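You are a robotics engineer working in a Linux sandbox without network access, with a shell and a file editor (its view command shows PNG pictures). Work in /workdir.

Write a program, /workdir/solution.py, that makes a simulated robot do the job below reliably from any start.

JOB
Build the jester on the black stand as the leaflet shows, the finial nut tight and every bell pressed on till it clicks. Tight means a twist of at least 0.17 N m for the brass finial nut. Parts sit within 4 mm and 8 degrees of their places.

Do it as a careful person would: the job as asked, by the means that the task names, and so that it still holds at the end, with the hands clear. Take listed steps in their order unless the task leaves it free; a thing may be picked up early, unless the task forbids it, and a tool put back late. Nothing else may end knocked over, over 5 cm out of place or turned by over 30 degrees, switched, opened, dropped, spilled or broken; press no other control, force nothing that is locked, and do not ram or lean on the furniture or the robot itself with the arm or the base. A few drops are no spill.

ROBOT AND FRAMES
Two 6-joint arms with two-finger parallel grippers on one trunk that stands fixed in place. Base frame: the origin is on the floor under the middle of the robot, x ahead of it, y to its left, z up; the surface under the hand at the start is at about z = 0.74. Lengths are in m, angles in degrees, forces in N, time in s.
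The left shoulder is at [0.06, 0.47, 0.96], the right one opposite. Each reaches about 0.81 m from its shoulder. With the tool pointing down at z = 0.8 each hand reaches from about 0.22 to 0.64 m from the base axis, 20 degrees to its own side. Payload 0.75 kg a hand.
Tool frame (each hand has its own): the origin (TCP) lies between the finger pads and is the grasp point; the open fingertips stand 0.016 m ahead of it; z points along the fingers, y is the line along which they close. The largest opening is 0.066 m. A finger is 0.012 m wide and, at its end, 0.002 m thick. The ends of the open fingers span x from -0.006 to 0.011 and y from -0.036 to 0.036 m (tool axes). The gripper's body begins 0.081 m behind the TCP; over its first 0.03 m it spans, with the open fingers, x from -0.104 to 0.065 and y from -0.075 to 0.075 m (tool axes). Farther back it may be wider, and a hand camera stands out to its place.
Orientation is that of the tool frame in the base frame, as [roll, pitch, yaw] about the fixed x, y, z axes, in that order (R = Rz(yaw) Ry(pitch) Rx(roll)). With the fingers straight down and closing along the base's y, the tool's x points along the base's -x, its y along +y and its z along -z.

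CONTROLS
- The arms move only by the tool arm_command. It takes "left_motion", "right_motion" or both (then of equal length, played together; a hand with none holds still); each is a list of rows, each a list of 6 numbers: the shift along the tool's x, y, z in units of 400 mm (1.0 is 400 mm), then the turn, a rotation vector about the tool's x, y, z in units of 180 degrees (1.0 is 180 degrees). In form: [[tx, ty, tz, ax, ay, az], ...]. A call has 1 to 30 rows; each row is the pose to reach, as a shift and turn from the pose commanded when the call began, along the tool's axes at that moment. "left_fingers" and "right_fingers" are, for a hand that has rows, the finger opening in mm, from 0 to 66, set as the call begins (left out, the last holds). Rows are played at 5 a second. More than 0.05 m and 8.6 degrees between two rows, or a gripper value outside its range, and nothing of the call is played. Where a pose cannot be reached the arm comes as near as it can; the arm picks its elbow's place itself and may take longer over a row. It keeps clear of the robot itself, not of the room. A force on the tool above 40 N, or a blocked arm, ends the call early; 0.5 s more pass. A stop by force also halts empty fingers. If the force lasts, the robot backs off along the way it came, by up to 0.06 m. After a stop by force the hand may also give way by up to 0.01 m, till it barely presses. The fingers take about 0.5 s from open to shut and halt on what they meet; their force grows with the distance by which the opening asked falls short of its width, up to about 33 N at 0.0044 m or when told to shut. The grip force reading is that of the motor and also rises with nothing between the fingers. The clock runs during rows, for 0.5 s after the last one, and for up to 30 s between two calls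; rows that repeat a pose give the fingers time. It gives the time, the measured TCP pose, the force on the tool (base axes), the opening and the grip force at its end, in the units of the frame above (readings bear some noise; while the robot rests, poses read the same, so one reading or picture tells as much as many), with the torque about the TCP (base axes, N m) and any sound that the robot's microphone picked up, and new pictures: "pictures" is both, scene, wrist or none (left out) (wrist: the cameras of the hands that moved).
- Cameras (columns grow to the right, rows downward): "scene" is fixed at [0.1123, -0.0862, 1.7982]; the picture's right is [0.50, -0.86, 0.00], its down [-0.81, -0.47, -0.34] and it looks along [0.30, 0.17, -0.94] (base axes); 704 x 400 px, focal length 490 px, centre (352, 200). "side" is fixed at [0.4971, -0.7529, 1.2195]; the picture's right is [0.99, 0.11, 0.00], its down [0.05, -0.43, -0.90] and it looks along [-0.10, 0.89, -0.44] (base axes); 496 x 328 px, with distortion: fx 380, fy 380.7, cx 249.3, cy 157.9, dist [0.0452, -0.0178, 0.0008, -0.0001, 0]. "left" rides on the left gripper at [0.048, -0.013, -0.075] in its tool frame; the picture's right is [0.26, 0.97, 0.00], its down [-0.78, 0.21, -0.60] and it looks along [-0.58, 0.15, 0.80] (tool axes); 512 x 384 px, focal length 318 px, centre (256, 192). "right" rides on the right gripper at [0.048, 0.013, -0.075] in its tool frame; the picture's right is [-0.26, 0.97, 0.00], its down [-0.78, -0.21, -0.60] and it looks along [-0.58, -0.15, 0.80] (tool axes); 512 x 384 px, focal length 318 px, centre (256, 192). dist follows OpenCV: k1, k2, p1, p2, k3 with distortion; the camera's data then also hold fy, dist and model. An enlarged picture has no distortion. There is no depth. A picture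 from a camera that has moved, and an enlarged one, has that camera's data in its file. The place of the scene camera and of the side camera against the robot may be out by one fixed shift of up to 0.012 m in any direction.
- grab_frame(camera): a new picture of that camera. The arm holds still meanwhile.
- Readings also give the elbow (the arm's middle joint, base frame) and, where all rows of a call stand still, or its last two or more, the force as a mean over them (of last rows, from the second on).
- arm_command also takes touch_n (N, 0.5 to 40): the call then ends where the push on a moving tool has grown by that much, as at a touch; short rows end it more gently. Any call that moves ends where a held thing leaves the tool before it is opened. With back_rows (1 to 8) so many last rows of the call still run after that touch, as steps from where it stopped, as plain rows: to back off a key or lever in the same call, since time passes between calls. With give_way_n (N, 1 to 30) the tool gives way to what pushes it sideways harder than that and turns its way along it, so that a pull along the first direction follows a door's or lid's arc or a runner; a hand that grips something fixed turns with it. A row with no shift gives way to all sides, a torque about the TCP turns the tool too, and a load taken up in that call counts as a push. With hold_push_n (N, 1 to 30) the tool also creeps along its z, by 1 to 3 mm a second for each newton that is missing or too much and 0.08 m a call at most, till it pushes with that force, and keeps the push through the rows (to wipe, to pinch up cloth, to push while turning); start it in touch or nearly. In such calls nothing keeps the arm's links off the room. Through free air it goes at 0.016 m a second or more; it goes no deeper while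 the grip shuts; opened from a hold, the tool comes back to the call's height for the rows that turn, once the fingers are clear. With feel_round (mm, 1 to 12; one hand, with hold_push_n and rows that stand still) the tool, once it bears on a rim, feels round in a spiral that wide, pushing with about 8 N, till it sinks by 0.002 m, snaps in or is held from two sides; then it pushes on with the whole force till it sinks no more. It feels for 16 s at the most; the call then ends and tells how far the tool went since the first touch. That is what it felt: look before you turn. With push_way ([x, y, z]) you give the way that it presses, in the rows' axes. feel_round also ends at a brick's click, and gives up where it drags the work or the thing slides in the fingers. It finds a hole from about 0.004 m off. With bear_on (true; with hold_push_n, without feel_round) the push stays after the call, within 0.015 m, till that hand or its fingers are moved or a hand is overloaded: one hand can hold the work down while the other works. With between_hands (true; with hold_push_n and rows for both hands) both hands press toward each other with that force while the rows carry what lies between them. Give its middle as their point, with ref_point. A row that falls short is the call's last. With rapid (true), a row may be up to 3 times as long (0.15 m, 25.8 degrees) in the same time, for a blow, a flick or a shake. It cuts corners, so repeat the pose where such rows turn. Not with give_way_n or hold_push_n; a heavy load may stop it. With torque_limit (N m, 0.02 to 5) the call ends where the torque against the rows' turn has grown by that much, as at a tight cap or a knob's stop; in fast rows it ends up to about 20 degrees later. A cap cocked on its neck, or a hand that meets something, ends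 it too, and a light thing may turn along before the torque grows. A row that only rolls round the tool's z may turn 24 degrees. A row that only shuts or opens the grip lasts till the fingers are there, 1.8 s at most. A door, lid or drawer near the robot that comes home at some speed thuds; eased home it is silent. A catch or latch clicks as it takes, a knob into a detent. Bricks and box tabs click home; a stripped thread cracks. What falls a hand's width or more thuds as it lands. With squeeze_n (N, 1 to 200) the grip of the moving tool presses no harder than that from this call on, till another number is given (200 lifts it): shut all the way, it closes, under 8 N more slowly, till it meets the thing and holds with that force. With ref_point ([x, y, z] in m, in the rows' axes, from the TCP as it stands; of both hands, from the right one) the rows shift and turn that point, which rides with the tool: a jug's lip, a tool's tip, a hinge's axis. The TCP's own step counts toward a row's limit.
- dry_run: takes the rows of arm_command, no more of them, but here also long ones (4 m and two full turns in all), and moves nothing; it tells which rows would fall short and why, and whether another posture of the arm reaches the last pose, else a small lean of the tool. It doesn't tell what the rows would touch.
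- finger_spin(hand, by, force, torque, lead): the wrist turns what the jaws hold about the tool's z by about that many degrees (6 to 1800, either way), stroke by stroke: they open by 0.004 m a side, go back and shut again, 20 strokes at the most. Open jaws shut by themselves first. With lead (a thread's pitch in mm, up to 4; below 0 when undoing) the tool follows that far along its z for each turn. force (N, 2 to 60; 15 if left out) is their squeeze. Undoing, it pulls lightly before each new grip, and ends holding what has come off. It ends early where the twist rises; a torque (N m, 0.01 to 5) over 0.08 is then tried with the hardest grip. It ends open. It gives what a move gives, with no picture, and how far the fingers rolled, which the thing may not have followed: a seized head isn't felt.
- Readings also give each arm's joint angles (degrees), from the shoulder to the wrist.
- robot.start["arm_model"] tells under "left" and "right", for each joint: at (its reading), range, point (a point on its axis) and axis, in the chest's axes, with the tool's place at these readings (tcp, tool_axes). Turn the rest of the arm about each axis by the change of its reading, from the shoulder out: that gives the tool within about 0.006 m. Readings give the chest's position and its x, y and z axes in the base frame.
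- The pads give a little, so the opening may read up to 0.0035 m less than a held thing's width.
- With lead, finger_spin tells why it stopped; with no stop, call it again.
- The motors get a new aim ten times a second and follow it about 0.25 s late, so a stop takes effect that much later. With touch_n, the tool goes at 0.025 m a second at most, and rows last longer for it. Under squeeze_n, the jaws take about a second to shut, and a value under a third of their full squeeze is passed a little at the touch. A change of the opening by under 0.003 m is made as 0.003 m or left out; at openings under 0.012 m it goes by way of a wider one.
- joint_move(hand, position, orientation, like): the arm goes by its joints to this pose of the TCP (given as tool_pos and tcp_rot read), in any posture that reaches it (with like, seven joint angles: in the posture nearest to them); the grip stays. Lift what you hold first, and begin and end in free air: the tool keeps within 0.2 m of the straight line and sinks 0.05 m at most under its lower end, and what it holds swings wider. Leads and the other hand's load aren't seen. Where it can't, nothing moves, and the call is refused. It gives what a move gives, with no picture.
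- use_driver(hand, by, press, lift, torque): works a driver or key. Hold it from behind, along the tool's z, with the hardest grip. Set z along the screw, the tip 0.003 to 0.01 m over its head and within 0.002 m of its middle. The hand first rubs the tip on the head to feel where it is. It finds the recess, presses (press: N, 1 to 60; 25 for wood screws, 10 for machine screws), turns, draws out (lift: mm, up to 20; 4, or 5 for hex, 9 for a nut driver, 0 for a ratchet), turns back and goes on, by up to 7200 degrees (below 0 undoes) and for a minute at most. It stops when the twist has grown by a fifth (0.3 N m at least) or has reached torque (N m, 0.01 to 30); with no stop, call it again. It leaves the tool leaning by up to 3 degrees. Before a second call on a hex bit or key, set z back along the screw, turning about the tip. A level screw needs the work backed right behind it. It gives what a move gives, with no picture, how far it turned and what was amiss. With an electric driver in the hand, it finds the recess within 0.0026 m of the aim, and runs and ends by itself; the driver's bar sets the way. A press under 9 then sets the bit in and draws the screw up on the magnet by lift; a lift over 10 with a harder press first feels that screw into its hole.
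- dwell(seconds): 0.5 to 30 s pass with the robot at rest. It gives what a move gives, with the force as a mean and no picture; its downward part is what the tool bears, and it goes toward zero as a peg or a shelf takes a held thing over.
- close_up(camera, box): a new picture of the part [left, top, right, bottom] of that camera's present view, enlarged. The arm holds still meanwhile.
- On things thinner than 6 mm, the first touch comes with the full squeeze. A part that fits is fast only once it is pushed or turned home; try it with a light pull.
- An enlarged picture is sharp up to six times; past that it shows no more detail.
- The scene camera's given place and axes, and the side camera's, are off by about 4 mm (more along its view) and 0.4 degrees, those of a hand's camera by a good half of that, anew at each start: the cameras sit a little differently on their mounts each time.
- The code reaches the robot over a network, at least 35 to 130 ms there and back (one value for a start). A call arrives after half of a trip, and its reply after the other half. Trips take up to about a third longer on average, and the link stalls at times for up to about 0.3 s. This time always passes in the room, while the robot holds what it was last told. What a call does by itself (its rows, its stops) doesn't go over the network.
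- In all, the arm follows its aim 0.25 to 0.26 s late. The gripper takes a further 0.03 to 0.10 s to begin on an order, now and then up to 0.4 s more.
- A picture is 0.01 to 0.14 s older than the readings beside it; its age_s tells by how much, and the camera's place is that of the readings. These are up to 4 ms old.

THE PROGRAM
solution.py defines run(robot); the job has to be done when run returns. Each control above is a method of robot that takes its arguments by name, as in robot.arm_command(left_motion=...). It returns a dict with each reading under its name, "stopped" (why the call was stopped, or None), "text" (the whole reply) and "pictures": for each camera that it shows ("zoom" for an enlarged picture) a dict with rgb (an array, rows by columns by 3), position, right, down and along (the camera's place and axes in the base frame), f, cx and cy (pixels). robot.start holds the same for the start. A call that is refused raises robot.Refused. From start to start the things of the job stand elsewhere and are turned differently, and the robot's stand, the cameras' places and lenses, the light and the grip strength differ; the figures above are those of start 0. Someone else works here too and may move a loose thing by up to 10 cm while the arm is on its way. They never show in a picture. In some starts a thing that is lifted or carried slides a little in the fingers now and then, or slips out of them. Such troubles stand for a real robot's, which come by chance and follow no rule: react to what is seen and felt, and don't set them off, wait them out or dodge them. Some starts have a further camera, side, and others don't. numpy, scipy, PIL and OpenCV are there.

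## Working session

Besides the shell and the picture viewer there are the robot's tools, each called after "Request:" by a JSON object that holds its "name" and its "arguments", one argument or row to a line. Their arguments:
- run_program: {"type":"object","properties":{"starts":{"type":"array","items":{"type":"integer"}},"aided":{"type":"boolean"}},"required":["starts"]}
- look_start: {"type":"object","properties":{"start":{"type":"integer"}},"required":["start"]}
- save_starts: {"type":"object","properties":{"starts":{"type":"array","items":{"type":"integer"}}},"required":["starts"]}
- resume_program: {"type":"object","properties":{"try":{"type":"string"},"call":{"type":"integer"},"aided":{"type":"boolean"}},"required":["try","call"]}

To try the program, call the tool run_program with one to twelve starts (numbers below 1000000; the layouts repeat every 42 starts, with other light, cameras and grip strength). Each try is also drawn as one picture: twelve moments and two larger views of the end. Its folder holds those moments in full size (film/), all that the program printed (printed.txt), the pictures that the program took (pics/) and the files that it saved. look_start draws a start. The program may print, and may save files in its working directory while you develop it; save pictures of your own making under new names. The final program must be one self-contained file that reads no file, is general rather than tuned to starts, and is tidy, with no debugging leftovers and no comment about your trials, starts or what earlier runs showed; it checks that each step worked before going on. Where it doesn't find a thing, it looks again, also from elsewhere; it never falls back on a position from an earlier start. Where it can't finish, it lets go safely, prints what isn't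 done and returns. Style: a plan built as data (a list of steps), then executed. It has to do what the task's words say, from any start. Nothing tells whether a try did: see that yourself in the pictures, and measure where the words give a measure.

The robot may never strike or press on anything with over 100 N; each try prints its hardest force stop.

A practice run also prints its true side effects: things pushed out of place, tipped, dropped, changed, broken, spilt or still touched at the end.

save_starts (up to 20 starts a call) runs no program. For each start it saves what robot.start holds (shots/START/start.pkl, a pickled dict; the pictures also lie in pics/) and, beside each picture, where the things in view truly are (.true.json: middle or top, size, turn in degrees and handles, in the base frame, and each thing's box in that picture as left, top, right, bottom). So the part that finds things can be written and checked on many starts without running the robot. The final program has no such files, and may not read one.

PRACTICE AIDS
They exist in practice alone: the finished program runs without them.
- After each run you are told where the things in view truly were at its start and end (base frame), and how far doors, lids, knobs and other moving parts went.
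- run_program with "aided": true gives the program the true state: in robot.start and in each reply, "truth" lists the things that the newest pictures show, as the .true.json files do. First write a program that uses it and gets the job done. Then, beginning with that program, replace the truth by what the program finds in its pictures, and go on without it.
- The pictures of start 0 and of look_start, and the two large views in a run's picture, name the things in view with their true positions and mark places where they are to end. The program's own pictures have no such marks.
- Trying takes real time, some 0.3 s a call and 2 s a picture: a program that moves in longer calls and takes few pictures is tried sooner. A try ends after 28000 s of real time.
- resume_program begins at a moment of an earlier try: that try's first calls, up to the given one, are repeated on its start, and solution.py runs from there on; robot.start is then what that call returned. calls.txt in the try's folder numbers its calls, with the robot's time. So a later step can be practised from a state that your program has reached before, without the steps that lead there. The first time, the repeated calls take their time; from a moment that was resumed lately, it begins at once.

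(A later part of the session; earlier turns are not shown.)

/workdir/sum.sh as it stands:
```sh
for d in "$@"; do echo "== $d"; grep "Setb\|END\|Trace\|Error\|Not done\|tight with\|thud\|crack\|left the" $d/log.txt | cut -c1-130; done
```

Request:
{"name": "run_program", "arguments": {
  "starts": [27,126,127,128,129,130,132,133,134,136,137,138]
}}

```text
start 27: the program ran to its end; ended at 3296 s after 1808 calls; force stops 0; side effects: none; picture: runs/046_start27/film.png
truly, at the start (base frame, m): black jester stand middle [0.425, 0.08, 0.827], turned -70.0 degrees; purple ruff middle [0.505, 0.255, 0.757], turned 7.0 degrees; yellow frill middle [0.363, 0.506, 0.754], turned -80.0 degrees; masked jester head middle [0.333, 0.359, 0.777], turned -89.0 degrees; harlequin crown middle [0.313, 0.22, 0.76], turned 71.0 degrees; red horn middle [0.612, -0.029, 0.751], turned -49.0 degrees; green horn middle [0.601, -0.211, 0.756], turned -45.0 degrees; red horn middle [0.592, 0.088, 0.756], turned 92.0 degrees; green horn middle [0.541, -0.236, 0.78], turned 142.0 degrees; brass finial nut middle [0.487, 0.423, 0.762], turned -29.0 degrees; silver bell middle [0.386, -0.316, 0.751], turned -172.0 degrees; gold bell middle [0.345, -0.236, 0.759], turned 72.0 degrees; silver bell middle [0.414, -0.277, 0.76], turned 31.0 degrees; gold bell middle [0.3, -0.229, 0.759], turned 166.0 degrees; silver bell middle [0.323, -0.301, 0.76], turned -48.0 degrees; gold bell middle [0.395, -0.087, 0.759], turned 99.0 degrees
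truly, at the end (base frame, m): black jester stand middle [0.417, 0.083, 0.827], turned -74.0 degrees; purple ruff middle [0.417, 0.083, 0.795], turned 16.0 degrees; yellow frill middle [0.417, 0.083, 0.809], turned 106.0 degrees; masked jester head middle [0.417, 0.083, 0.844], turned -76.0 degrees; harlequin crown middle [0.417, 0.083, 0.883], turned 104.0 degrees; red horn middle [0.377, 0.073, 0.917], turned -166.0 degrees; green horn middle [0.407, 0.123, 0.917], turned 104.0 degrees; red horn middle [0.456, 0.093, 0.917], turned 14.0 degrees; green horn middle [0.427, 0.043, 0.917], turned -76.0 degrees; brass finial nut middle [0.417, 0.083, 0.907], turned -78.0 degrees; silver bell middle [0.389, 0.033, 0.802], turned 112.0 degrees; gold bell middle [0.478, 0.098, 0.963], turned 2.0 degrees; silver bell middle [0.367, 0.11, 0.802], turned 120.0 degrees; gold bell middle [0.432, 0.021, 0.963], turned -142.0 degrees; silver bell middle [0.467, 0.055, 0.802], turned 76.0 degrees; gold bell middle [0.401, 0.144, 0.963], turned 154.0 degrees

start 126: the program ran to its end; ended at 3093 s after 1757 calls; force stops 0; side effects: none; picture: runs/046_start126/film.png
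truly, at the start (base frame, m): black jester stand middle [0.47, 0.14, 0.827], turned -45.0 degrees; purple ruff middle [0.542, 0.363, 0.757], turned -160.0 degrees; yellow frill middle [0.427, 0.505, 0.755], turned -90.0 degrees; masked jester head middle [0.375, 0.409, 0.777], turned 92.0 degrees; harlequin crown middle [0.38, 0.275, 0.76], turned -70.0 degrees; red horn middle [0.549, -0.268, 0.748], turned 179.0 degrees; green horn middle [0.539, -0.138, 0.796], turned 0.0 degrees; red horn middle [0.601, -0.224, 0.756], turned 68.0 degrees; green horn middle [0.627, -0.192, 0.754], turned -122.0 degrees; brass finial nut middle [0.328, 0.519, 0.762], turned 119.0 degrees; silver bell middle [0.34, 0.16, 0.76], turned -56.0 degrees; gold bell middle [0.34, -0.013, 0.759], turned 38.0 degrees; silver bell middle [0.303, 0.113, 0.76], turned 35.0 degrees; gold bell middle [0.404, -0.241, 0.759], turned 13.0 degrees; silver bell middle [0.303, -0.203, 0.76], turned 14.0 degrees; gold bell middle [0.305, 0.212, 0.759], turned -162.0 degrees
truly, at the end (base frame, m): black jester stand middle [0.468, 0.142, 0.827], turned -46.0 degrees; purple ruff middle [0.469, 0.142, 0.795], turned -136.0 degrees; yellow frill middle [0.468, 0.142, 0.809], turned -47.0 degrees; masked jester head middle [0.468, 0.142, 0.844], turned 42.0 degrees; harlequin crown middle [0.468, 0.142, 0.883], turned -48.0 degrees; red horn middle [0.499, 0.169, 0.916], turned 42.0 degrees; green horn middle [0.496, 0.112, 0.916], turned -48.0 degrees; red horn middle [0.438, 0.115, 0.916], turned -138.0 degrees; green horn middle [0.441, 0.173, 0.917], turned 132.0 degrees; brass finial nut middle [0.468, 0.142, 0.907], turned 51.0 degrees; silver bell middle [0.468, 0.085, 0.802], turned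 29.0 degrees; gold bell middle [0.426, 0.19, 0.963], turned 139.0 degrees; silver bell middle [0.47, 0.199, 0.802], turned 59.0 degrees; gold bell middle [0.515, 0.185, 0.963], turned 134.0 degrees; silver bell middle [0.526, 0.141, 0.802], turned 0.0 degrees; gold bell middle [0.511, 0.095, 0.963], turned -19.0 degrees

start 127: the program ran to its end; ended at 3786 s after 2101 calls; force stops 0; side effects: none; picture: runs/046_start127/film.png
truly, at the start (base frame, m): black jester stand middle [0.499, -0.028, 0.827], turned -167.0 degrees; purple ruff middle [0.548, 0.216, 0.757], turned 84.0 degrees; yellow frill middle [0.437, 0.401, 0.754], turned 81.0 degrees; masked jester head middle [0.323, 0.238, 0.777], turned 26.0 degrees; harlequin crown middle [0.38, 0.125, 0.76], turned -70.0 degrees; red horn middle [0.502, -0.1, 0.766], turned 149.0 degrees; green horn middle [0.631, -0.18, 0.761], turned 168.0 degrees; red horn middle [0.632, -0.136, 0.754], turned 102.0 degrees; green horn middle [0.663, -0.386, 0.747], turned 32.0 degrees; brass finial nut middle [0.312, 0.16, 0.762], turned -29.0 degrees; silver bell middle [0.335, 0.025, 0.76], turned 13.0 degrees; gold bell middle [0.399, -0.138, 0.759], turned -133.0 degrees; silver bell middle [0.326, -0.335, 0.76], turned -171.0 degrees; gold bell middle [0.321, -0.226, 0.759], turned 180.0 degrees; silver bell middle [0.446, -0.235, 0.76], turned -3.0 degrees; gold bell middle [0.468, -0.435, 0.748], turned -83.0 degrees
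truly, at the end (base frame, m): black jester stand middle [0.49, -0.038, 0.827], turned -172.0 degrees; purple ruff middle [0.49, -0.038, 0.795], turned 98.0 degrees; yellow frill middle [0.49, -0.038, 0.809], turned -83.0 degrees; masked jester head middle [0.49, -0.038, 0.844], turned -85.0 degrees; harlequin crown middle [0.49, -0.038, 0.883], turned -84.0 degrees; red horn middle [0.486, 0.003, 0.917], turned 96.0 degrees; green horn middle [0.449, -0.043, 0.917], turned -174.0 degrees; red horn middle [0.494, -0.079, 0.917], turned -84.0 degrees; green horn middle [0.53, -0.034, 0.917], turned 6.0 degrees; brass finial nut middle [0.49, -0.038, 0.907], turned -69.0 degrees; silver bell middle [0.444, -0.003, 0.802], turned -3.0 degrees; gold bell middle [0.427, -0.046, 0.963], turned -80.0 degrees; silver bell middle [0.524, 0.008, 0.802], turned -142.0 degrees; gold bell middle [0.553, -0.032, 0.963], turned -40.0 degrees; silver bell middle [0.535, -0.072, 0.802], turned 69.0 degrees; gold bell middle [0.484, 0.025, 0.963], turned -29.0 degrees

start 128: the program ran to its end; ended at 2887 s after 1546 calls; force stops 0; side effects: none; picture: runs/046_start128/film.png
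truly, at the start (base frame, m): black jester stand middle [0.52, 0.079, 0.827], turned -45.0 degrees; purple ruff middle [0.555, 0.302, 0.757], turned 171.0 degrees; yellow frill middle [0.484, 0.481, 0.755], turned -55.0 degrees; masked jester head middle [0.422, 0.353, 0.777], turned -178.0 degrees; harlequin crown middle [0.431, 0.215, 0.76], turned -70.0 degrees; red horn middle [0.668, -0.056, 0.754], turned 141.0 degrees; green horn middle [0.694, -0.179, 0.751], turned 82.0 degrees; red horn middle [0.66, -0.105, 0.756], turned 42.0 degrees; green horn middle [0.565, -0.415, 0.747], turned -121.0 degrees; brass finial nut middle [0.337, 0.491, 0.757], turned 28.0 degrees; silver bell middle [0.361, 0.051, 0.76], turned 48.0 degrees; gold bell middle [0.462, -0.298, 0.759], turned 2.0 degrees; silver bell middle [0.405, -0.1, 0.76], turned 52.0 degrees; gold bell middle [0.404, -0.282, 0.759], turned 112.0 degrees; silver bell middle [0.47, -0.054, 0.76], turned 141.0 degrees; gold bell middle [0.365, -0.254, 0.759], turned -80.0 degrees
truly, at the end (base frame, m): black jester stand middle [0.513, 0.081, 0.827], turned -48.0 degrees; purple ruff middle [0.513, 0.081, 0.795], turned -138.0 degrees; yellow frill middle [0.513, 0.081, 0.809], turned -139.0 degrees; masked jester head middle [0.513, 0.081, 0.844], turned -141.0 degrees; harlequin crown middle [0.513, 0.081, 0.883], turned -50.0 degrees; red horn middle [0.691, -0.062, 0.747], turned -179.0 degrees; green horn middle [0.693, -0.181, 0.751], turned 88.0 degrees; red horn middle [0.543, 0.107, 0.917], turned 40.0 degrees; green horn middle [0.539, 0.05, 0.917], turned -50.0 degrees; brass finial nut middle [0.513, 0.081, 0.907], turned -175.0 degrees; silver bell middle [0.51, 0.024, 0.802],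 turned 12.0 degrees; gold bell middle [0.462, -0.298, 0.759], turned 2.0 degrees; silver bell middle [0.57, 0.078, 0.802], turned 73.0 degrees; gold bell middle [0.404, -0.282, 0.759], turned 112.0 degrees; silver bell middle [0.456, 0.084, 0.802], turned 104.0 degrees; gold bell middle [0.364, -0.254, 0.759], turned -80.0 degrees

start 129: the program ran to its end; ended at 3603 s after 1987 calls; force stops 0; side effects: none; picture: runs/046_start129/film.png
truly, at the start (base frame, m): black jester stand middle [0.419, 0.081, 0.827], turned -22.0 degrees; purple ruff middle [0.537, 0.295, 0.757], turned -126.0 degrees; yellow frill middle [0.35, 0.488, 0.755], turned -148.0 degrees; masked jester head middle [0.328, 0.31, 0.777], turned -19.0 degrees; harlequin crown middle [0.322, 0.225, 0.76], turned 176.0 degrees; red horn middle [0.513, -0.301, 0.752], turned -119.0 degrees; green horn middle [0.59, -0.295, 0.752], turned -52.0 degrees; red horn middle [0.586, -0.026, 0.756], turned -145.0 degrees; green horn middle [0.589, -0.097, 0.756], turned 23.0 degrees; brass finial nut middle [0.426, 0.295, 0.762], turned 96.0 degrees; silver bell middle [0.378, -0.035, 0.76], turned -79.0 degrees; gold bell middle [0.438, -0.259, 0.759], turned 37.0 degrees; silver bell middle [0.424, -0.034, 0.76], turned -8.0 degrees; gold bell middle [0.34, -0.336, 0.748], turned 0.0 degrees; silver bell middle [0.324, -0.088, 0.76], turned 106.0 degrees; gold bell middle [0.297, 0.039, 0.759], turned -172.0 degrees
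truly, at the end (base frame, m): black jester stand middle [0.415, 0.08, 0.827], turned -20.0 degrees; purple ruff middle [0.416, 0.08, 0.795], turned -111.0 degrees; yellow frill middle [0.416, 0.08, 0.809], turned -111.0 degrees; masked jester head middle [0.416, 0.08, 0.844], turned -22.0 degrees; harlequin crown middle [0.415, 0.08, 0.883], turned 159.0 degrees; red horn middle [0.453, 0.065, 0.917], turned -21.0 degrees; green horn middle [0.401, 0.042, 0.916], turned -111.0 degrees; red horn middle [0.377, 0.095, 0.916], turned 159.0 degrees; green horn middle [0.431, 0.118, 0.916], turned 69.0 degrees; brass finial nut middle [0.415, 0.08, 0.907], turned 80.0 degrees; silver bell middle [0.364, 0.056, 0.802], turned -64.0 degrees; gold bell middle [0.393, 0.021, 0.963], turned 76.0 degrees; silver bell middle [0.392, 0.132, 0.802], turned 43.0 degrees; gold bell middle [0.356, 0.103, 0.963], turned -80.0 degrees; silver bell middle [0.468, 0.103, 0.802], turned 85.0 degrees; gold bell middle [0.439, 0.139, 0.963], turned -138.0 degrees

start 130: the program ran to its end; ended at 3775 s after 2002 calls; force stops 0; side effects: none; picture: runs/046_start130/film.png
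truly, at the start (base frame, m): black jester stand middle [0.41, -0.09, 0.827], turned 170.0 degrees; purple ruff middle [0.562, 0.233, 0.757], turned -180.0 degrees; yellow frill middle [0.427, 0.271, 0.755], turned -80.0 degrees; masked jester head middle [0.32, 0.192, 0.777], turned 75.0 degrees; harlequin crown middle [0.336, 0.073, 0.76], turned -150.0 degrees; red horn middle [0.585, -0.313, 0.756], turned 154.0 degrees; green horn middle [0.522, -0.343, 0.796], turned 0.0 degrees; red horn middle [0.568, -0.037, 0.756], turned 143.0 degrees; green horn middle [0.58, -0.364, 0.756], turned -12.0 degrees; brass finial nut middle [0.481, 0.127, 0.762], turned -133.0 degrees; silver bell middle [0.324, -0.458, 0.76], turned -81.0 degrees; gold bell middle [0.438, -0.458, 0.759], turned -74.0 degrees; silver bell middle [0.422, -0.286, 0.76], turned -145.0 degrees; gold bell middle [0.283, -0.26, 0.759], turned 27.0 degrees; silver bell middle [0.299, -0.117, 0.76], turned -126.0 degrees; gold bell middle [0.356, -0.345, 0.759], turned -6.0 degrees
truly, at the end (base frame, m): black jester stand middle [0.398, -0.093, 0.827], turned 162.0 degrees; purple ruff middle [0.398, -0.093, 0.795], turned 162.0 degrees; yellow frill middle [0.398, -0.093, 0.809], turned -19.0 degrees; masked jester head middle [0.398, -0.093, 0.844], turned 161.0 degrees; harlequin crown middle [0.398, -0.093, 0.883], turned 160.0 degrees; red horn middle [0.437, -0.107, 0.917], turned -20.0 degrees; green horn middle [0.412, -0.054, 0.917], turned 70.0 degrees; red horn middle [0.36, -0.079, 0.917], turned 160.0 degrees; green horn middle [0.384, -0.131, 0.917], turned -110.0 degrees; brass finial nut middle [0.398, -0.093, 0.907], turned -52.0 degrees; silver bell middle [0.372, -0.042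, 0.802], turned -106.0 degrees; gold bell middle [0.377, -0.153, 0.963], turned -94.0 degrees; silver bell middle [0.425, -0.144, 0.802], turned -108.0 degrees; gold bell middle [0.458, -0.114, 0.963], turned 70.0 degrees; silver bell middle [0.348, -0.119, 0.802], turned -92.0 degrees; gold bell middle [0.338, -0.072, 0.963], turned 58.0 degrees

start 132: the program ran to its end; ended at 3709 s after 1956 calls; force stops 0; side effects: none; picture: runs/046_start132/film.png
truly, at the start (base frame, m): black jester stand middle [0.38, 0.08, 0.827], turned 90.0 degrees; purple ruff middle [0.507, 0.289, 0.757], turned 73.0 degrees; yellow frill middle [0.42, 0.436, 0.755], turned -79.0 degrees; masked jester head middle [0.29, 0.356, 0.777], turned -2.0 degrees; harlequin crown middle [0.365, 0.235, 0.76], turned -69.0 degrees; red horn middle [0.585, 0.113, 0.756], turned 145.0 degrees; green horn middle [0.604, -0.244, 0.756], turned -28.0 degrees; red horn middle [0.597, -0.117, 0.756], turned -64.0 degrees; green horn middle [0.547, 0.054, 0.756], turned 8.0 degrees; brass finial nut middle [0.294, 0.18, 0.762], turned 112.0 degrees; silver bell middle [0.476, 0.039, 0.76], turned -90.0 degrees; gold bell middle [0.372, -0.123, 0.759], turned -107.0 degrees; silver bell middle [0.407, -0.035, 0.76], turned -52.0 degrees; gold bell middle [0.362, -0.086, 0.759], turned 140.0 degrees; silver bell middle [0.295, -0.234, 0.76], turned -59.0 degrees; gold bell middle [0.369, -0.325, 0.75], turned 33.0 degrees
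truly, at the end (base frame, m): black jester stand middle [0.378, 0.08, 0.827], turned 88.0 degrees; purple ruff middle [0.378, 0.08, 0.795], turned -2.0 degrees; yellow frill middle [0.378, 0.08, 0.809], turned 177.0 degrees; masked jester head middle [0.378, 0.08, 0.844], turned -94.0 degrees; harlequin crown middle [0.378, 0.08, 0.883], turned -94.0 degrees; red horn middle [0.374, 0.039, 0.916], turned -94.0 degrees; green horn middle [0.418, 0.077, 0.916], turned -4.0 degrees; red horn middle [0.381, 0.121, 0.917], turned 86.0 degrees; green horn middle [0.337, 0.083, 0.916], turned 176.0 degrees; brass finial nut middle [0.378, 0.08, 0.907], turned 73.0 degrees; silver bell middle [0.42, 0.119, 0.802], turned -61.0 degrees; gold bell middle [0.314, 0.085, 0.963], turned -125.0 degrees; silver bell middle [0.336, 0.041, 0.802], turned -123.0 degrees; gold bell middle [0.382, 0.143, 0.963], turned 160.0 degrees; silver bell middle [0.417, 0.038, 0.802], turned -137.0 degrees; gold bell middle [0.441, 0.075, 0.963], turned -17.0 degrees

start 133: the program ran to its end; ended at 3299 s after 1737 calls; force stops 0; side effects: none; picture: runs/046_start133/film.png
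truly, at the start (base frame, m): black jester stand middle [0.456, 0.098, 0.827], turned -46.0 degrees; purple ruff middle [0.505, 0.313, 0.757], turned -46.0 degrees; yellow frill middle [0.426, 0.488, 0.755], turned -81.0 degrees; masked jester head middle [0.359, 0.325, 0.777], turned -46.0 degrees; harlequin crown middle [0.367, 0.235, 0.76], turned -71.0 degrees; red horn middle [0.522, -0.068, 0.796], turned -1.0 degrees; green horn middle [0.576, -0.039, 0.756], turned -52.0 degrees; red horn middle [0.592, 0.029, 0.753], turned 68.0 degrees; green horn middle [0.573, -0.162, 0.756], turned -48.0 degrees; brass finial nut middle [0.332, 0.491, 0.762], turned 100.0 degrees; silver bell middle [0.496, -0.357, 0.749], turned 91.0 degrees; gold bell middle [0.416, -0.217, 0.759], turned -69.0 degrees; silver bell middle [0.308, -0.072, 0.76], turned 3.0 degrees; gold bell middle [0.337, -0.023, 0.759], turned -89.0 degrees; silver bell middle [0.298, -0.153, 0.76], turned 83.0 degrees; gold bell middle [0.313, 0.063, 0.759], turned 103.0 degrees
truly, at the end (base frame, m): black jester stand middle [0.452, 0.105, 0.827], turned -52.0 degrees; purple ruff middle [0.452, 0.105, 0.795], turned -142.0 degrees; yellow frill middle [0.452, 0.105, 0.809], turned -52.0 degrees; masked jester head middle [0.452, 0.105, 0.844], turned -53.0 degrees; harlequin crown middle [0.452, 0.105, 0.883], turned -54.0 degrees; red horn middle [0.476, 0.072, 0.916], turned -54.0 degrees; green horn middle [0.419, 0.081, 0.916], turned -144.0 degrees; red horn middle [0.428, 0.138, 0.917], turned 126.0 degrees; green horn middle [0.485, 0.129, 0.916], turned 36.0 degrees; brass finial nut middle [0.452, 0.105, 0.907], turned 40.0 degrees; silver bell middle [0.46, 0.161, 0.802],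 turned 114.0 degrees; gold bell middle [0.503, 0.143, 0.963], turned -53.0 degrees; silver bell middle [0.396, 0.112, 0.802], turned -6.0 degrees; gold bell middle [0.414, 0.156, 0.963], turned -6.0 degrees; silver bell middle [0.509, 0.098, 0.802], turned 69.0 degrees; gold bell middle [0.401, 0.068, 0.963], turned 113.0 degrees

start 134: the program ran to its end; ended at 3399 s after 1828 calls; force stops 0; side effects: none; picture: runs/046_start134/film.png
truly, at the start (base frame, m): black jester stand middle [0.458, -0.025, 0.827], turned -71.0 degrees; purple ruff middle [0.58, 0.301, 0.757], turned 91.0 degrees; yellow frill middle [0.441, 0.396, 0.755], turned -170.0 degrees; masked jester head middle [0.339, 0.278, 0.777], turned 136.0 degrees; harlequin crown middle [0.38, 0.151, 0.76], turned -73.0 degrees; red horn middle [0.574, -0.15, 0.756], turned 166.0 degrees; green horn middle [0.515, -0.357, 0.771], turned 121.0 degrees; red horn middle [0.579, -0.258, 0.756], turned 171.0 degrees; green horn middle [0.61, -0.068, 0.753], turned 137.0 degrees; brass finial nut middle [0.312, 0.365, 0.762], turned -148.0 degrees; silver bell middle [0.329, 0.08, 0.76], turned -78.0 degrees; gold bell middle [0.424, -0.185, 0.759], turned -175.0 degrees; silver bell middle [0.377, -0.38, 0.76], turned 30.0 degrees; gold bell middle [0.282, -0.202, 0.759], turned -30.0 degrees; silver bell middle [0.406, -0.31, 0.76], turned 69.0 degrees; gold bell middle [0.386, -0.152, 0.759], turned 108.0 degrees
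truly, at the end (base frame, m): black jester stand middle [0.456, -0.038, 0.827], turned -74.0 degrees; purple ruff middle [0.456, -0.038, 0.795], turned 106.0 degrees; yellow frill middle [0.456, -0.038, 0.809], turned -165.0 degrees; masked jester head middle [0.456, -0.038, 0.844], turned -164.0 degrees; harlequin crown middle [0.456, -0.038, 0.883], turned 16.0 degrees; red horn middle [0.417, -0.049, 0.917], turned -164.0 degrees; green horn middle [0.445, 0.001, 0.917], turned 106.0 degrees; red horn middle [0.495, -0.027, 0.917], turned 16.0 degrees; green horn middle [0.467, -0.078, 0.917], turned -74.0 degrees; brass finial nut middle [0.456, -0.038, 0.907], turned -105.0 degrees; silver bell middle [0.429, -0.088, 0.802], turned -151.0 degrees; gold bell middle [0.395, -0.055, 0.963], turned -104.0 degrees; silver bell middle [0.483, 0.012, 0.802], turned -71.0 degrees; gold bell middle [0.439, 0.023, 0.963], turned -149.0 degrees; silver bell middle [0.506, -0.065, 0.802], turned 30.0 degrees; gold bell middle [0.473, -0.099, 0.963], turned 75.0 degrees

start 136: the program ran to its end; ended at 3305 s after 1757 calls; force stops 0; side effects: none; picture: runs/046_start136/film.png
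truly, at the start (base frame, m): black jester stand middle [0.417, 0.116, 0.827], turned -86.0 degrees; purple ruff middle [0.578, 0.433, 0.757], turned 95.0 degrees; yellow frill middle [0.441, 0.466, 0.755], turned -81.0 degrees; masked jester head middle [0.32, 0.403, 0.777], turned 89.0 degrees; harlequin crown middle [0.439, 0.345, 0.76], turned -174.0 degrees; red horn middle [0.563, 0.008, 0.756], turned -156.0 degrees; green horn middle [0.637, -0.154, 0.748], turned 64.0 degrees; red horn middle [0.599, -0.111, 0.756], turned -22.0 degrees; green horn middle [0.573, -0.302, 0.748], turned 28.0 degrees; brass finial nut middle [0.32, 0.302, 0.762], turned 81.0 degrees; silver bell middle [0.298, 0.079, 0.76], turned 163.0 degrees; gold bell middle [0.35, -0.008, 0.759], turned 24.0 degrees; silver bell middle [0.32, -0.081, 0.76], turned 90.0 degrees; gold bell middle [0.298, -0.26, 0.759], turned -147.0 degrees; silver bell middle [0.421, -0.084, 0.76], turned -14.0 degrees; gold bell middle [0.31, -0.201, 0.759], turned 56.0 degrees
truly, at the end (base frame, m): black jester stand middle [0.411, 0.12, 0.827], turned -93.0 degrees; purple ruff middle [0.411, 0.12, 0.795], turned 86.0 degrees; yellow frill middle [0.411, 0.12, 0.809], turned 175.0 degrees; masked jester head middle [0.411, 0.12, 0.844], turned -4.0 degrees; harlequin crown middle [0.411, 0.12, 0.883], turned 173.0 degrees; red horn middle [0.37, 0.125, 0.916], turned 173.0 degrees; green horn middle [0.416, 0.16, 0.916], turned 83.0 degrees; red horn middle [0.451, 0.114, 0.916], turned -7.0 degrees; green horn middle [0.406, 0.079, 0.916], turned -97.0 degrees; brass finial nut middle [0.411, 0.12, 0.907], turned 53.0 degrees; silver bell middle [0.449, 0.077, 0.802], turned 42.0 degrees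; gold bell middle [0.348, 0.128, 0.963], turned -11.0 degrees; silver bell middle [0.454, 0.157, 0.802], turned 111.0 degrees; gold bell middle [0.474, 0.112, 0.963], turned -170.0 degrees; silver bell middle [0.373, 0.162, 0.802], turned 71.0 degrees; gold bell middle [0.403, 0.057, 0.963], turned -70.0 degrees

start 137: the program ran to its end; ended at 3561 s after 2017 calls; force stops 0; side effects: none; picture: runs/046_start137/film.png
truly, at the start (base frame, m): black jester stand middle [0.465, 0.087, 0.827], turned -47.0 degrees; purple ruff middle [0.529, 0.266, 0.757], turned -101.0 degrees; yellow frill middle [0.398, 0.469, 0.755], turned 9.0 degrees; masked jester head middle [0.318, 0.335, 0.777], turned 39.0 degrees; harlequin crown middle [0.379, 0.224, 0.76], turned -72.0 degrees; red horn middle [0.63, -0.099, 0.754], turned -85.0 degrees; green horn middle [0.631, -0.142, 0.748], turned 84.0 degrees; red horn middle [0.528, -0.137, 0.796], turned -2.0 degrees; green horn middle [0.605, -0.289, 0.751], turned 25.0 degrees; brass finial nut middle [0.304, 0.422, 0.762], turned 19.0 degrees; silver bell middle [0.295, 0.137, 0.76], turned 36.0 degrees; gold bell middle [0.301, -0.264, 0.759], turned 40.0 degrees; silver bell middle [0.299, -0.097, 0.76], turned 99.0 degrees; gold bell middle [0.311, -0.21, 0.759], turned -127.0 degrees; silver bell middle [0.301, -0.147, 0.76], turned -162.0 degrees; gold bell middle [0.329, -0.028, 0.759], turned 143.0 degrees
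truly, at the end (base frame, m): black jester stand middle [0.455, 0.091, 0.827], turned -52.0 degrees; purple ruff middle [0.456, 0.091, 0.795], turned -142.0 degrees; yellow frill middle [0.455, 0.09, 0.809], turned -142.0 degrees; masked jester head middle [0.455, 0.091, 0.844], turned 37.0 degrees; harlequin crown middle [0.455, 0.091, 0.883], turned -54.0 degrees; red horn middle [0.422, 0.066, 0.917], turned -144.0 degrees; green horn middle [0.431, 0.124, 0.917], turned 126.0 degrees; red horn middle [0.488, 0.115, 0.916], turned 36.0 degrees; green horn middle [0.479, 0.058, 0.916], turned -54.0 degrees; brass finial nut middle [0.455, 0.091, 0.907], turned -81.0 degrees; silver bell middle [0.399, 0.098, 0.802], turned -68.0 degrees; gold bell middle [0.493, 0.04, 0.963], turned 143.0 degrees; silver bell middle [0.512, 0.084, 0.802], turned 68.0 degrees; gold bell middle [0.506, 0.128, 0.963], turned -133.0 degrees; silver bell middle [0.448, 0.034, 0.802], turned -114.0 degrees; gold bell middle [0.418, 0.142, 0.963], turned -134.0 degrees

start 138: the program ran to its end; ended at 2979 s after 1669 calls; force stops 0; side effects: none; picture: runs/046_start138/film.png
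truly, at the start (base frame, m): black jester stand middle [0.46, 0.092, 0.827], turned -47.0 degrees; purple ruff middle [0.524, 0.279, 0.757], turned 170.0 degrees; yellow frill middle [0.433, 0.505, 0.754], turned 117.0 degrees; masked jester head middle [0.366, 0.319, 0.777], turned -47.0 degrees; harlequin crown middle [0.374, 0.229, 0.76], turned -72.0 degrees; red horn middle [0.589, -0.149, 0.756], turned 167.0 degrees; green horn middle [0.612, -0.308, 0.747], turned -39.0 degrees; red horn middle [0.583, -0.036, 0.756], turned 153.0 degrees; green horn middle [0.542, -0.266, 0.772], turned 77.0 degrees; brass finial nut middle [0.328, 0.494, 0.762], turned -170.0 degrees; silver bell middle [0.294, 0.092, 0.76], turned 38.0 degrees; gold bell middle [0.296, -0.095, 0.759], turned 168.0 degrees; silver bell middle [0.427, -0.171, 0.76], turned 62.0 degrees; gold bell middle [0.412, -0.075, 0.759], turned -89.0 degrees; silver bell middle [0.332, -0.018, 0.76], turned 56.0 degrees; gold bell middle [0.294, -0.213, 0.759], turned -47.0 degrees
truly, at the end (base frame, m): black jester stand middle [0.452, 0.096, 0.827], turned -53.0 degrees; purple ruff middle [0.453, 0.096, 0.795], turned 127.0 degrees; yellow frill middle [0.453, 0.096, 0.809], turned -54.0 degrees; masked jester head middle [0.452, 0.096, 0.844], turned -53.0 degrees; harlequin crown middle [0.453, 0.096, 0.883], turned -55.0 degrees; red horn middle [0.476, 0.062, 0.917], turned -55.0 degrees; green horn middle [0.419, 0.073, 0.917], turned -145.0 degrees; red horn middle [0.429, 0.129, 0.917], turned 125.0 degrees; green horn middle [0.486, 0.119, 0.917], turned 35.0 degrees; brass finial nut middle [0.452, 0.096, 0.907], turned 165.0 degrees; silver bell middle [0.445, 0.039, 0.802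], turned -13.0 degrees; gold bell middle [0.4, 0.06, 0.963], turned 168.0 degrees; silver bell middle [0.461, 0.152, 0.802], turned 127.0 degrees; gold bell middle [0.416, 0.148, 0.963], turned -10.0 degrees; silver bell middle [0.396, 0.104, 0.802], turned 22.0 degrees; gold bell middle [0.489, 0.044, 0.963], turned -150.0 degrees
```

```bash
cd /workdir && ls runs | tail -30 && sh sum.sh runs/046* 2>&1 | cut -c1-220 | head -150
```

```text
043_start94
043_start95
043_start96
043_start98
043_start99
044_start0
045_start20
045_start21
045_start22
045_start23
045_start24
045_start25
045_start26
045_start27
045_start28
045_start29
045_start30
045_start31
046_start126
046_start127
046_start128
046_start129
046_start130
046_start132
046_start133
046_start134
046_start136
046_start137
046_start138
046_start27
== runs/046_start126
 993 The nut is tight with 0.28 N m
1481 Setback: the gold bell is not where it was
1757 END real 2958 cpu 294
== runs/046_start127
 357 Setback: the silver bell does not click
1366 The nut is tight with 0.23 N m
2101 END real 3628 cpu 302
== runs/046_start128
 144 Setback: the silver bell is not where it was
 477    >> 477 stopped in row 6 (left hand): the held thing left the tool; the commanded pose is now the measured one
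 477 Setback: the left arm was stopped: stopped in row 6 (left hand): the held thing left the tool; the commanded pose is now the 
1118 The nut is tight with 0.29 N m
1386 Setback: neither hand can get hold of the red horn
1398 Setback: neither hand can get hold of the red horn
1422 Setback: the fingers do not get round the red horn
1449 Setback: the fingers missed the red horn
1474 Setback: neither hand can get hold of the red horn
1486 Setback: neither hand can get hold of the red horn
1498 Setback: neither hand can get hold of the red horn
1510 Setback: neither hand can get hold of the red horn
1522 Setback: neither hand can get hold of the red horn
1534 Setback: neither hand can get hold of the red horn
1546 Setback: neither hand can get hold of the red horn
1546 END real 2809 cpu 237
== runs/046_start129
 526 Setback: the crown has moved
 538 Setback: the crown is not where it was
1213 The nut is tight with 0.25 N m
1719 Setback: the gold bell cannot be seated as it is held
1987 END real 3455 cpu 294
== runs/046_start130
 573 Setback: the head is not in its place
 763    >> 763 stopped in row 5 (left hand): the held thing left the tool; the commanded pose is now the measured one
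 763 Setback: the left arm was stopped: stopped in row 5 (left hand): the held thing left the tool; the commanded pose is now the 
1169 The nut is tight with 0.29 N m
2002 END real 3395 cpu 341
== runs/046_start132
 231 Setback: the left arm fell short
 236 Setback: the right arm fell short
 241 Setback: the right arm fell short
 246 Setback: the right arm fell short
 253 Setback: the left arm fell short
1034 The nut is tight with 0.25 N m
1504 Setback: the red horn does not come to lie handily
1956 END real 3285 cpu 318
== runs/046_start133
1000 The nut is tight with 0.27 N m
1737 END real 3078 cpu 274
== runs/046_start134
  97    >> 97 stopped in row 4 (left hand): the held thing left the tool; the commanded pose is now the measured one
  97 Setback: the left arm was stopped: stopped in row 4 (left hand): the held thing left the tool; the commanded pose is now the 
1026 The nut is tight with 0.27 N m
1261    >> 1261 stopped in row 7 (right hand): the held thing left the tool; the commanded pose is now the measured one
1261 Setback: the right arm was stopped: stopped in row 7 (right hand): the held thing left the tool; the commanded pose is now th
1458    >> 1458 stopped in row 8 (right hand): the held thing left the tool; the commanded pose is now the measured one
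1458 Setback: the right arm was stopped: stopped in row 8 (right hand): the held thing left the tool; the commanded pose is now th
1828 END real 3184 cpu 285
== runs/046_start136
 941 The nut is tight with 0.30 N m
1307    >> 1307 stopped in row 5 (right hand): the held thing left the tool; the commanded pose is now the measured one
1307 Setback: the right arm was stopped: stopped in row 5 (right hand): the held thing left the tool; the commanded pose is now th
1757 END real 3078 cpu 317
== runs/046_start137
  92    >> 92 heard: thud
  92    >> 92 stopped in row 5 (left hand): the held thing left the tool; the commanded pose is now the measured one
  92 Setback: the left arm was stopped: stopped in row 5 (left hand): the held thing left the tool; the commanded pose is now the 
 254 Setback: the silver bell does not click
 468 Setback: the silver bell does not click
 562 Setback: the silver bell does not click
1342 The nut is tight with 0.25 N m
2017 END real 3323 cpu 329
== runs/046_start138
 356 Setback: the silver bell is not where it was
 987 The nut is tight with 0.25 N m
1669 END real 2800 cpu 266
== runs/046_start27
 524 Setback: the head is not where it was
1117 The nut is tight with 0.26 N m
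1808 END real 3084 cpu 342
```

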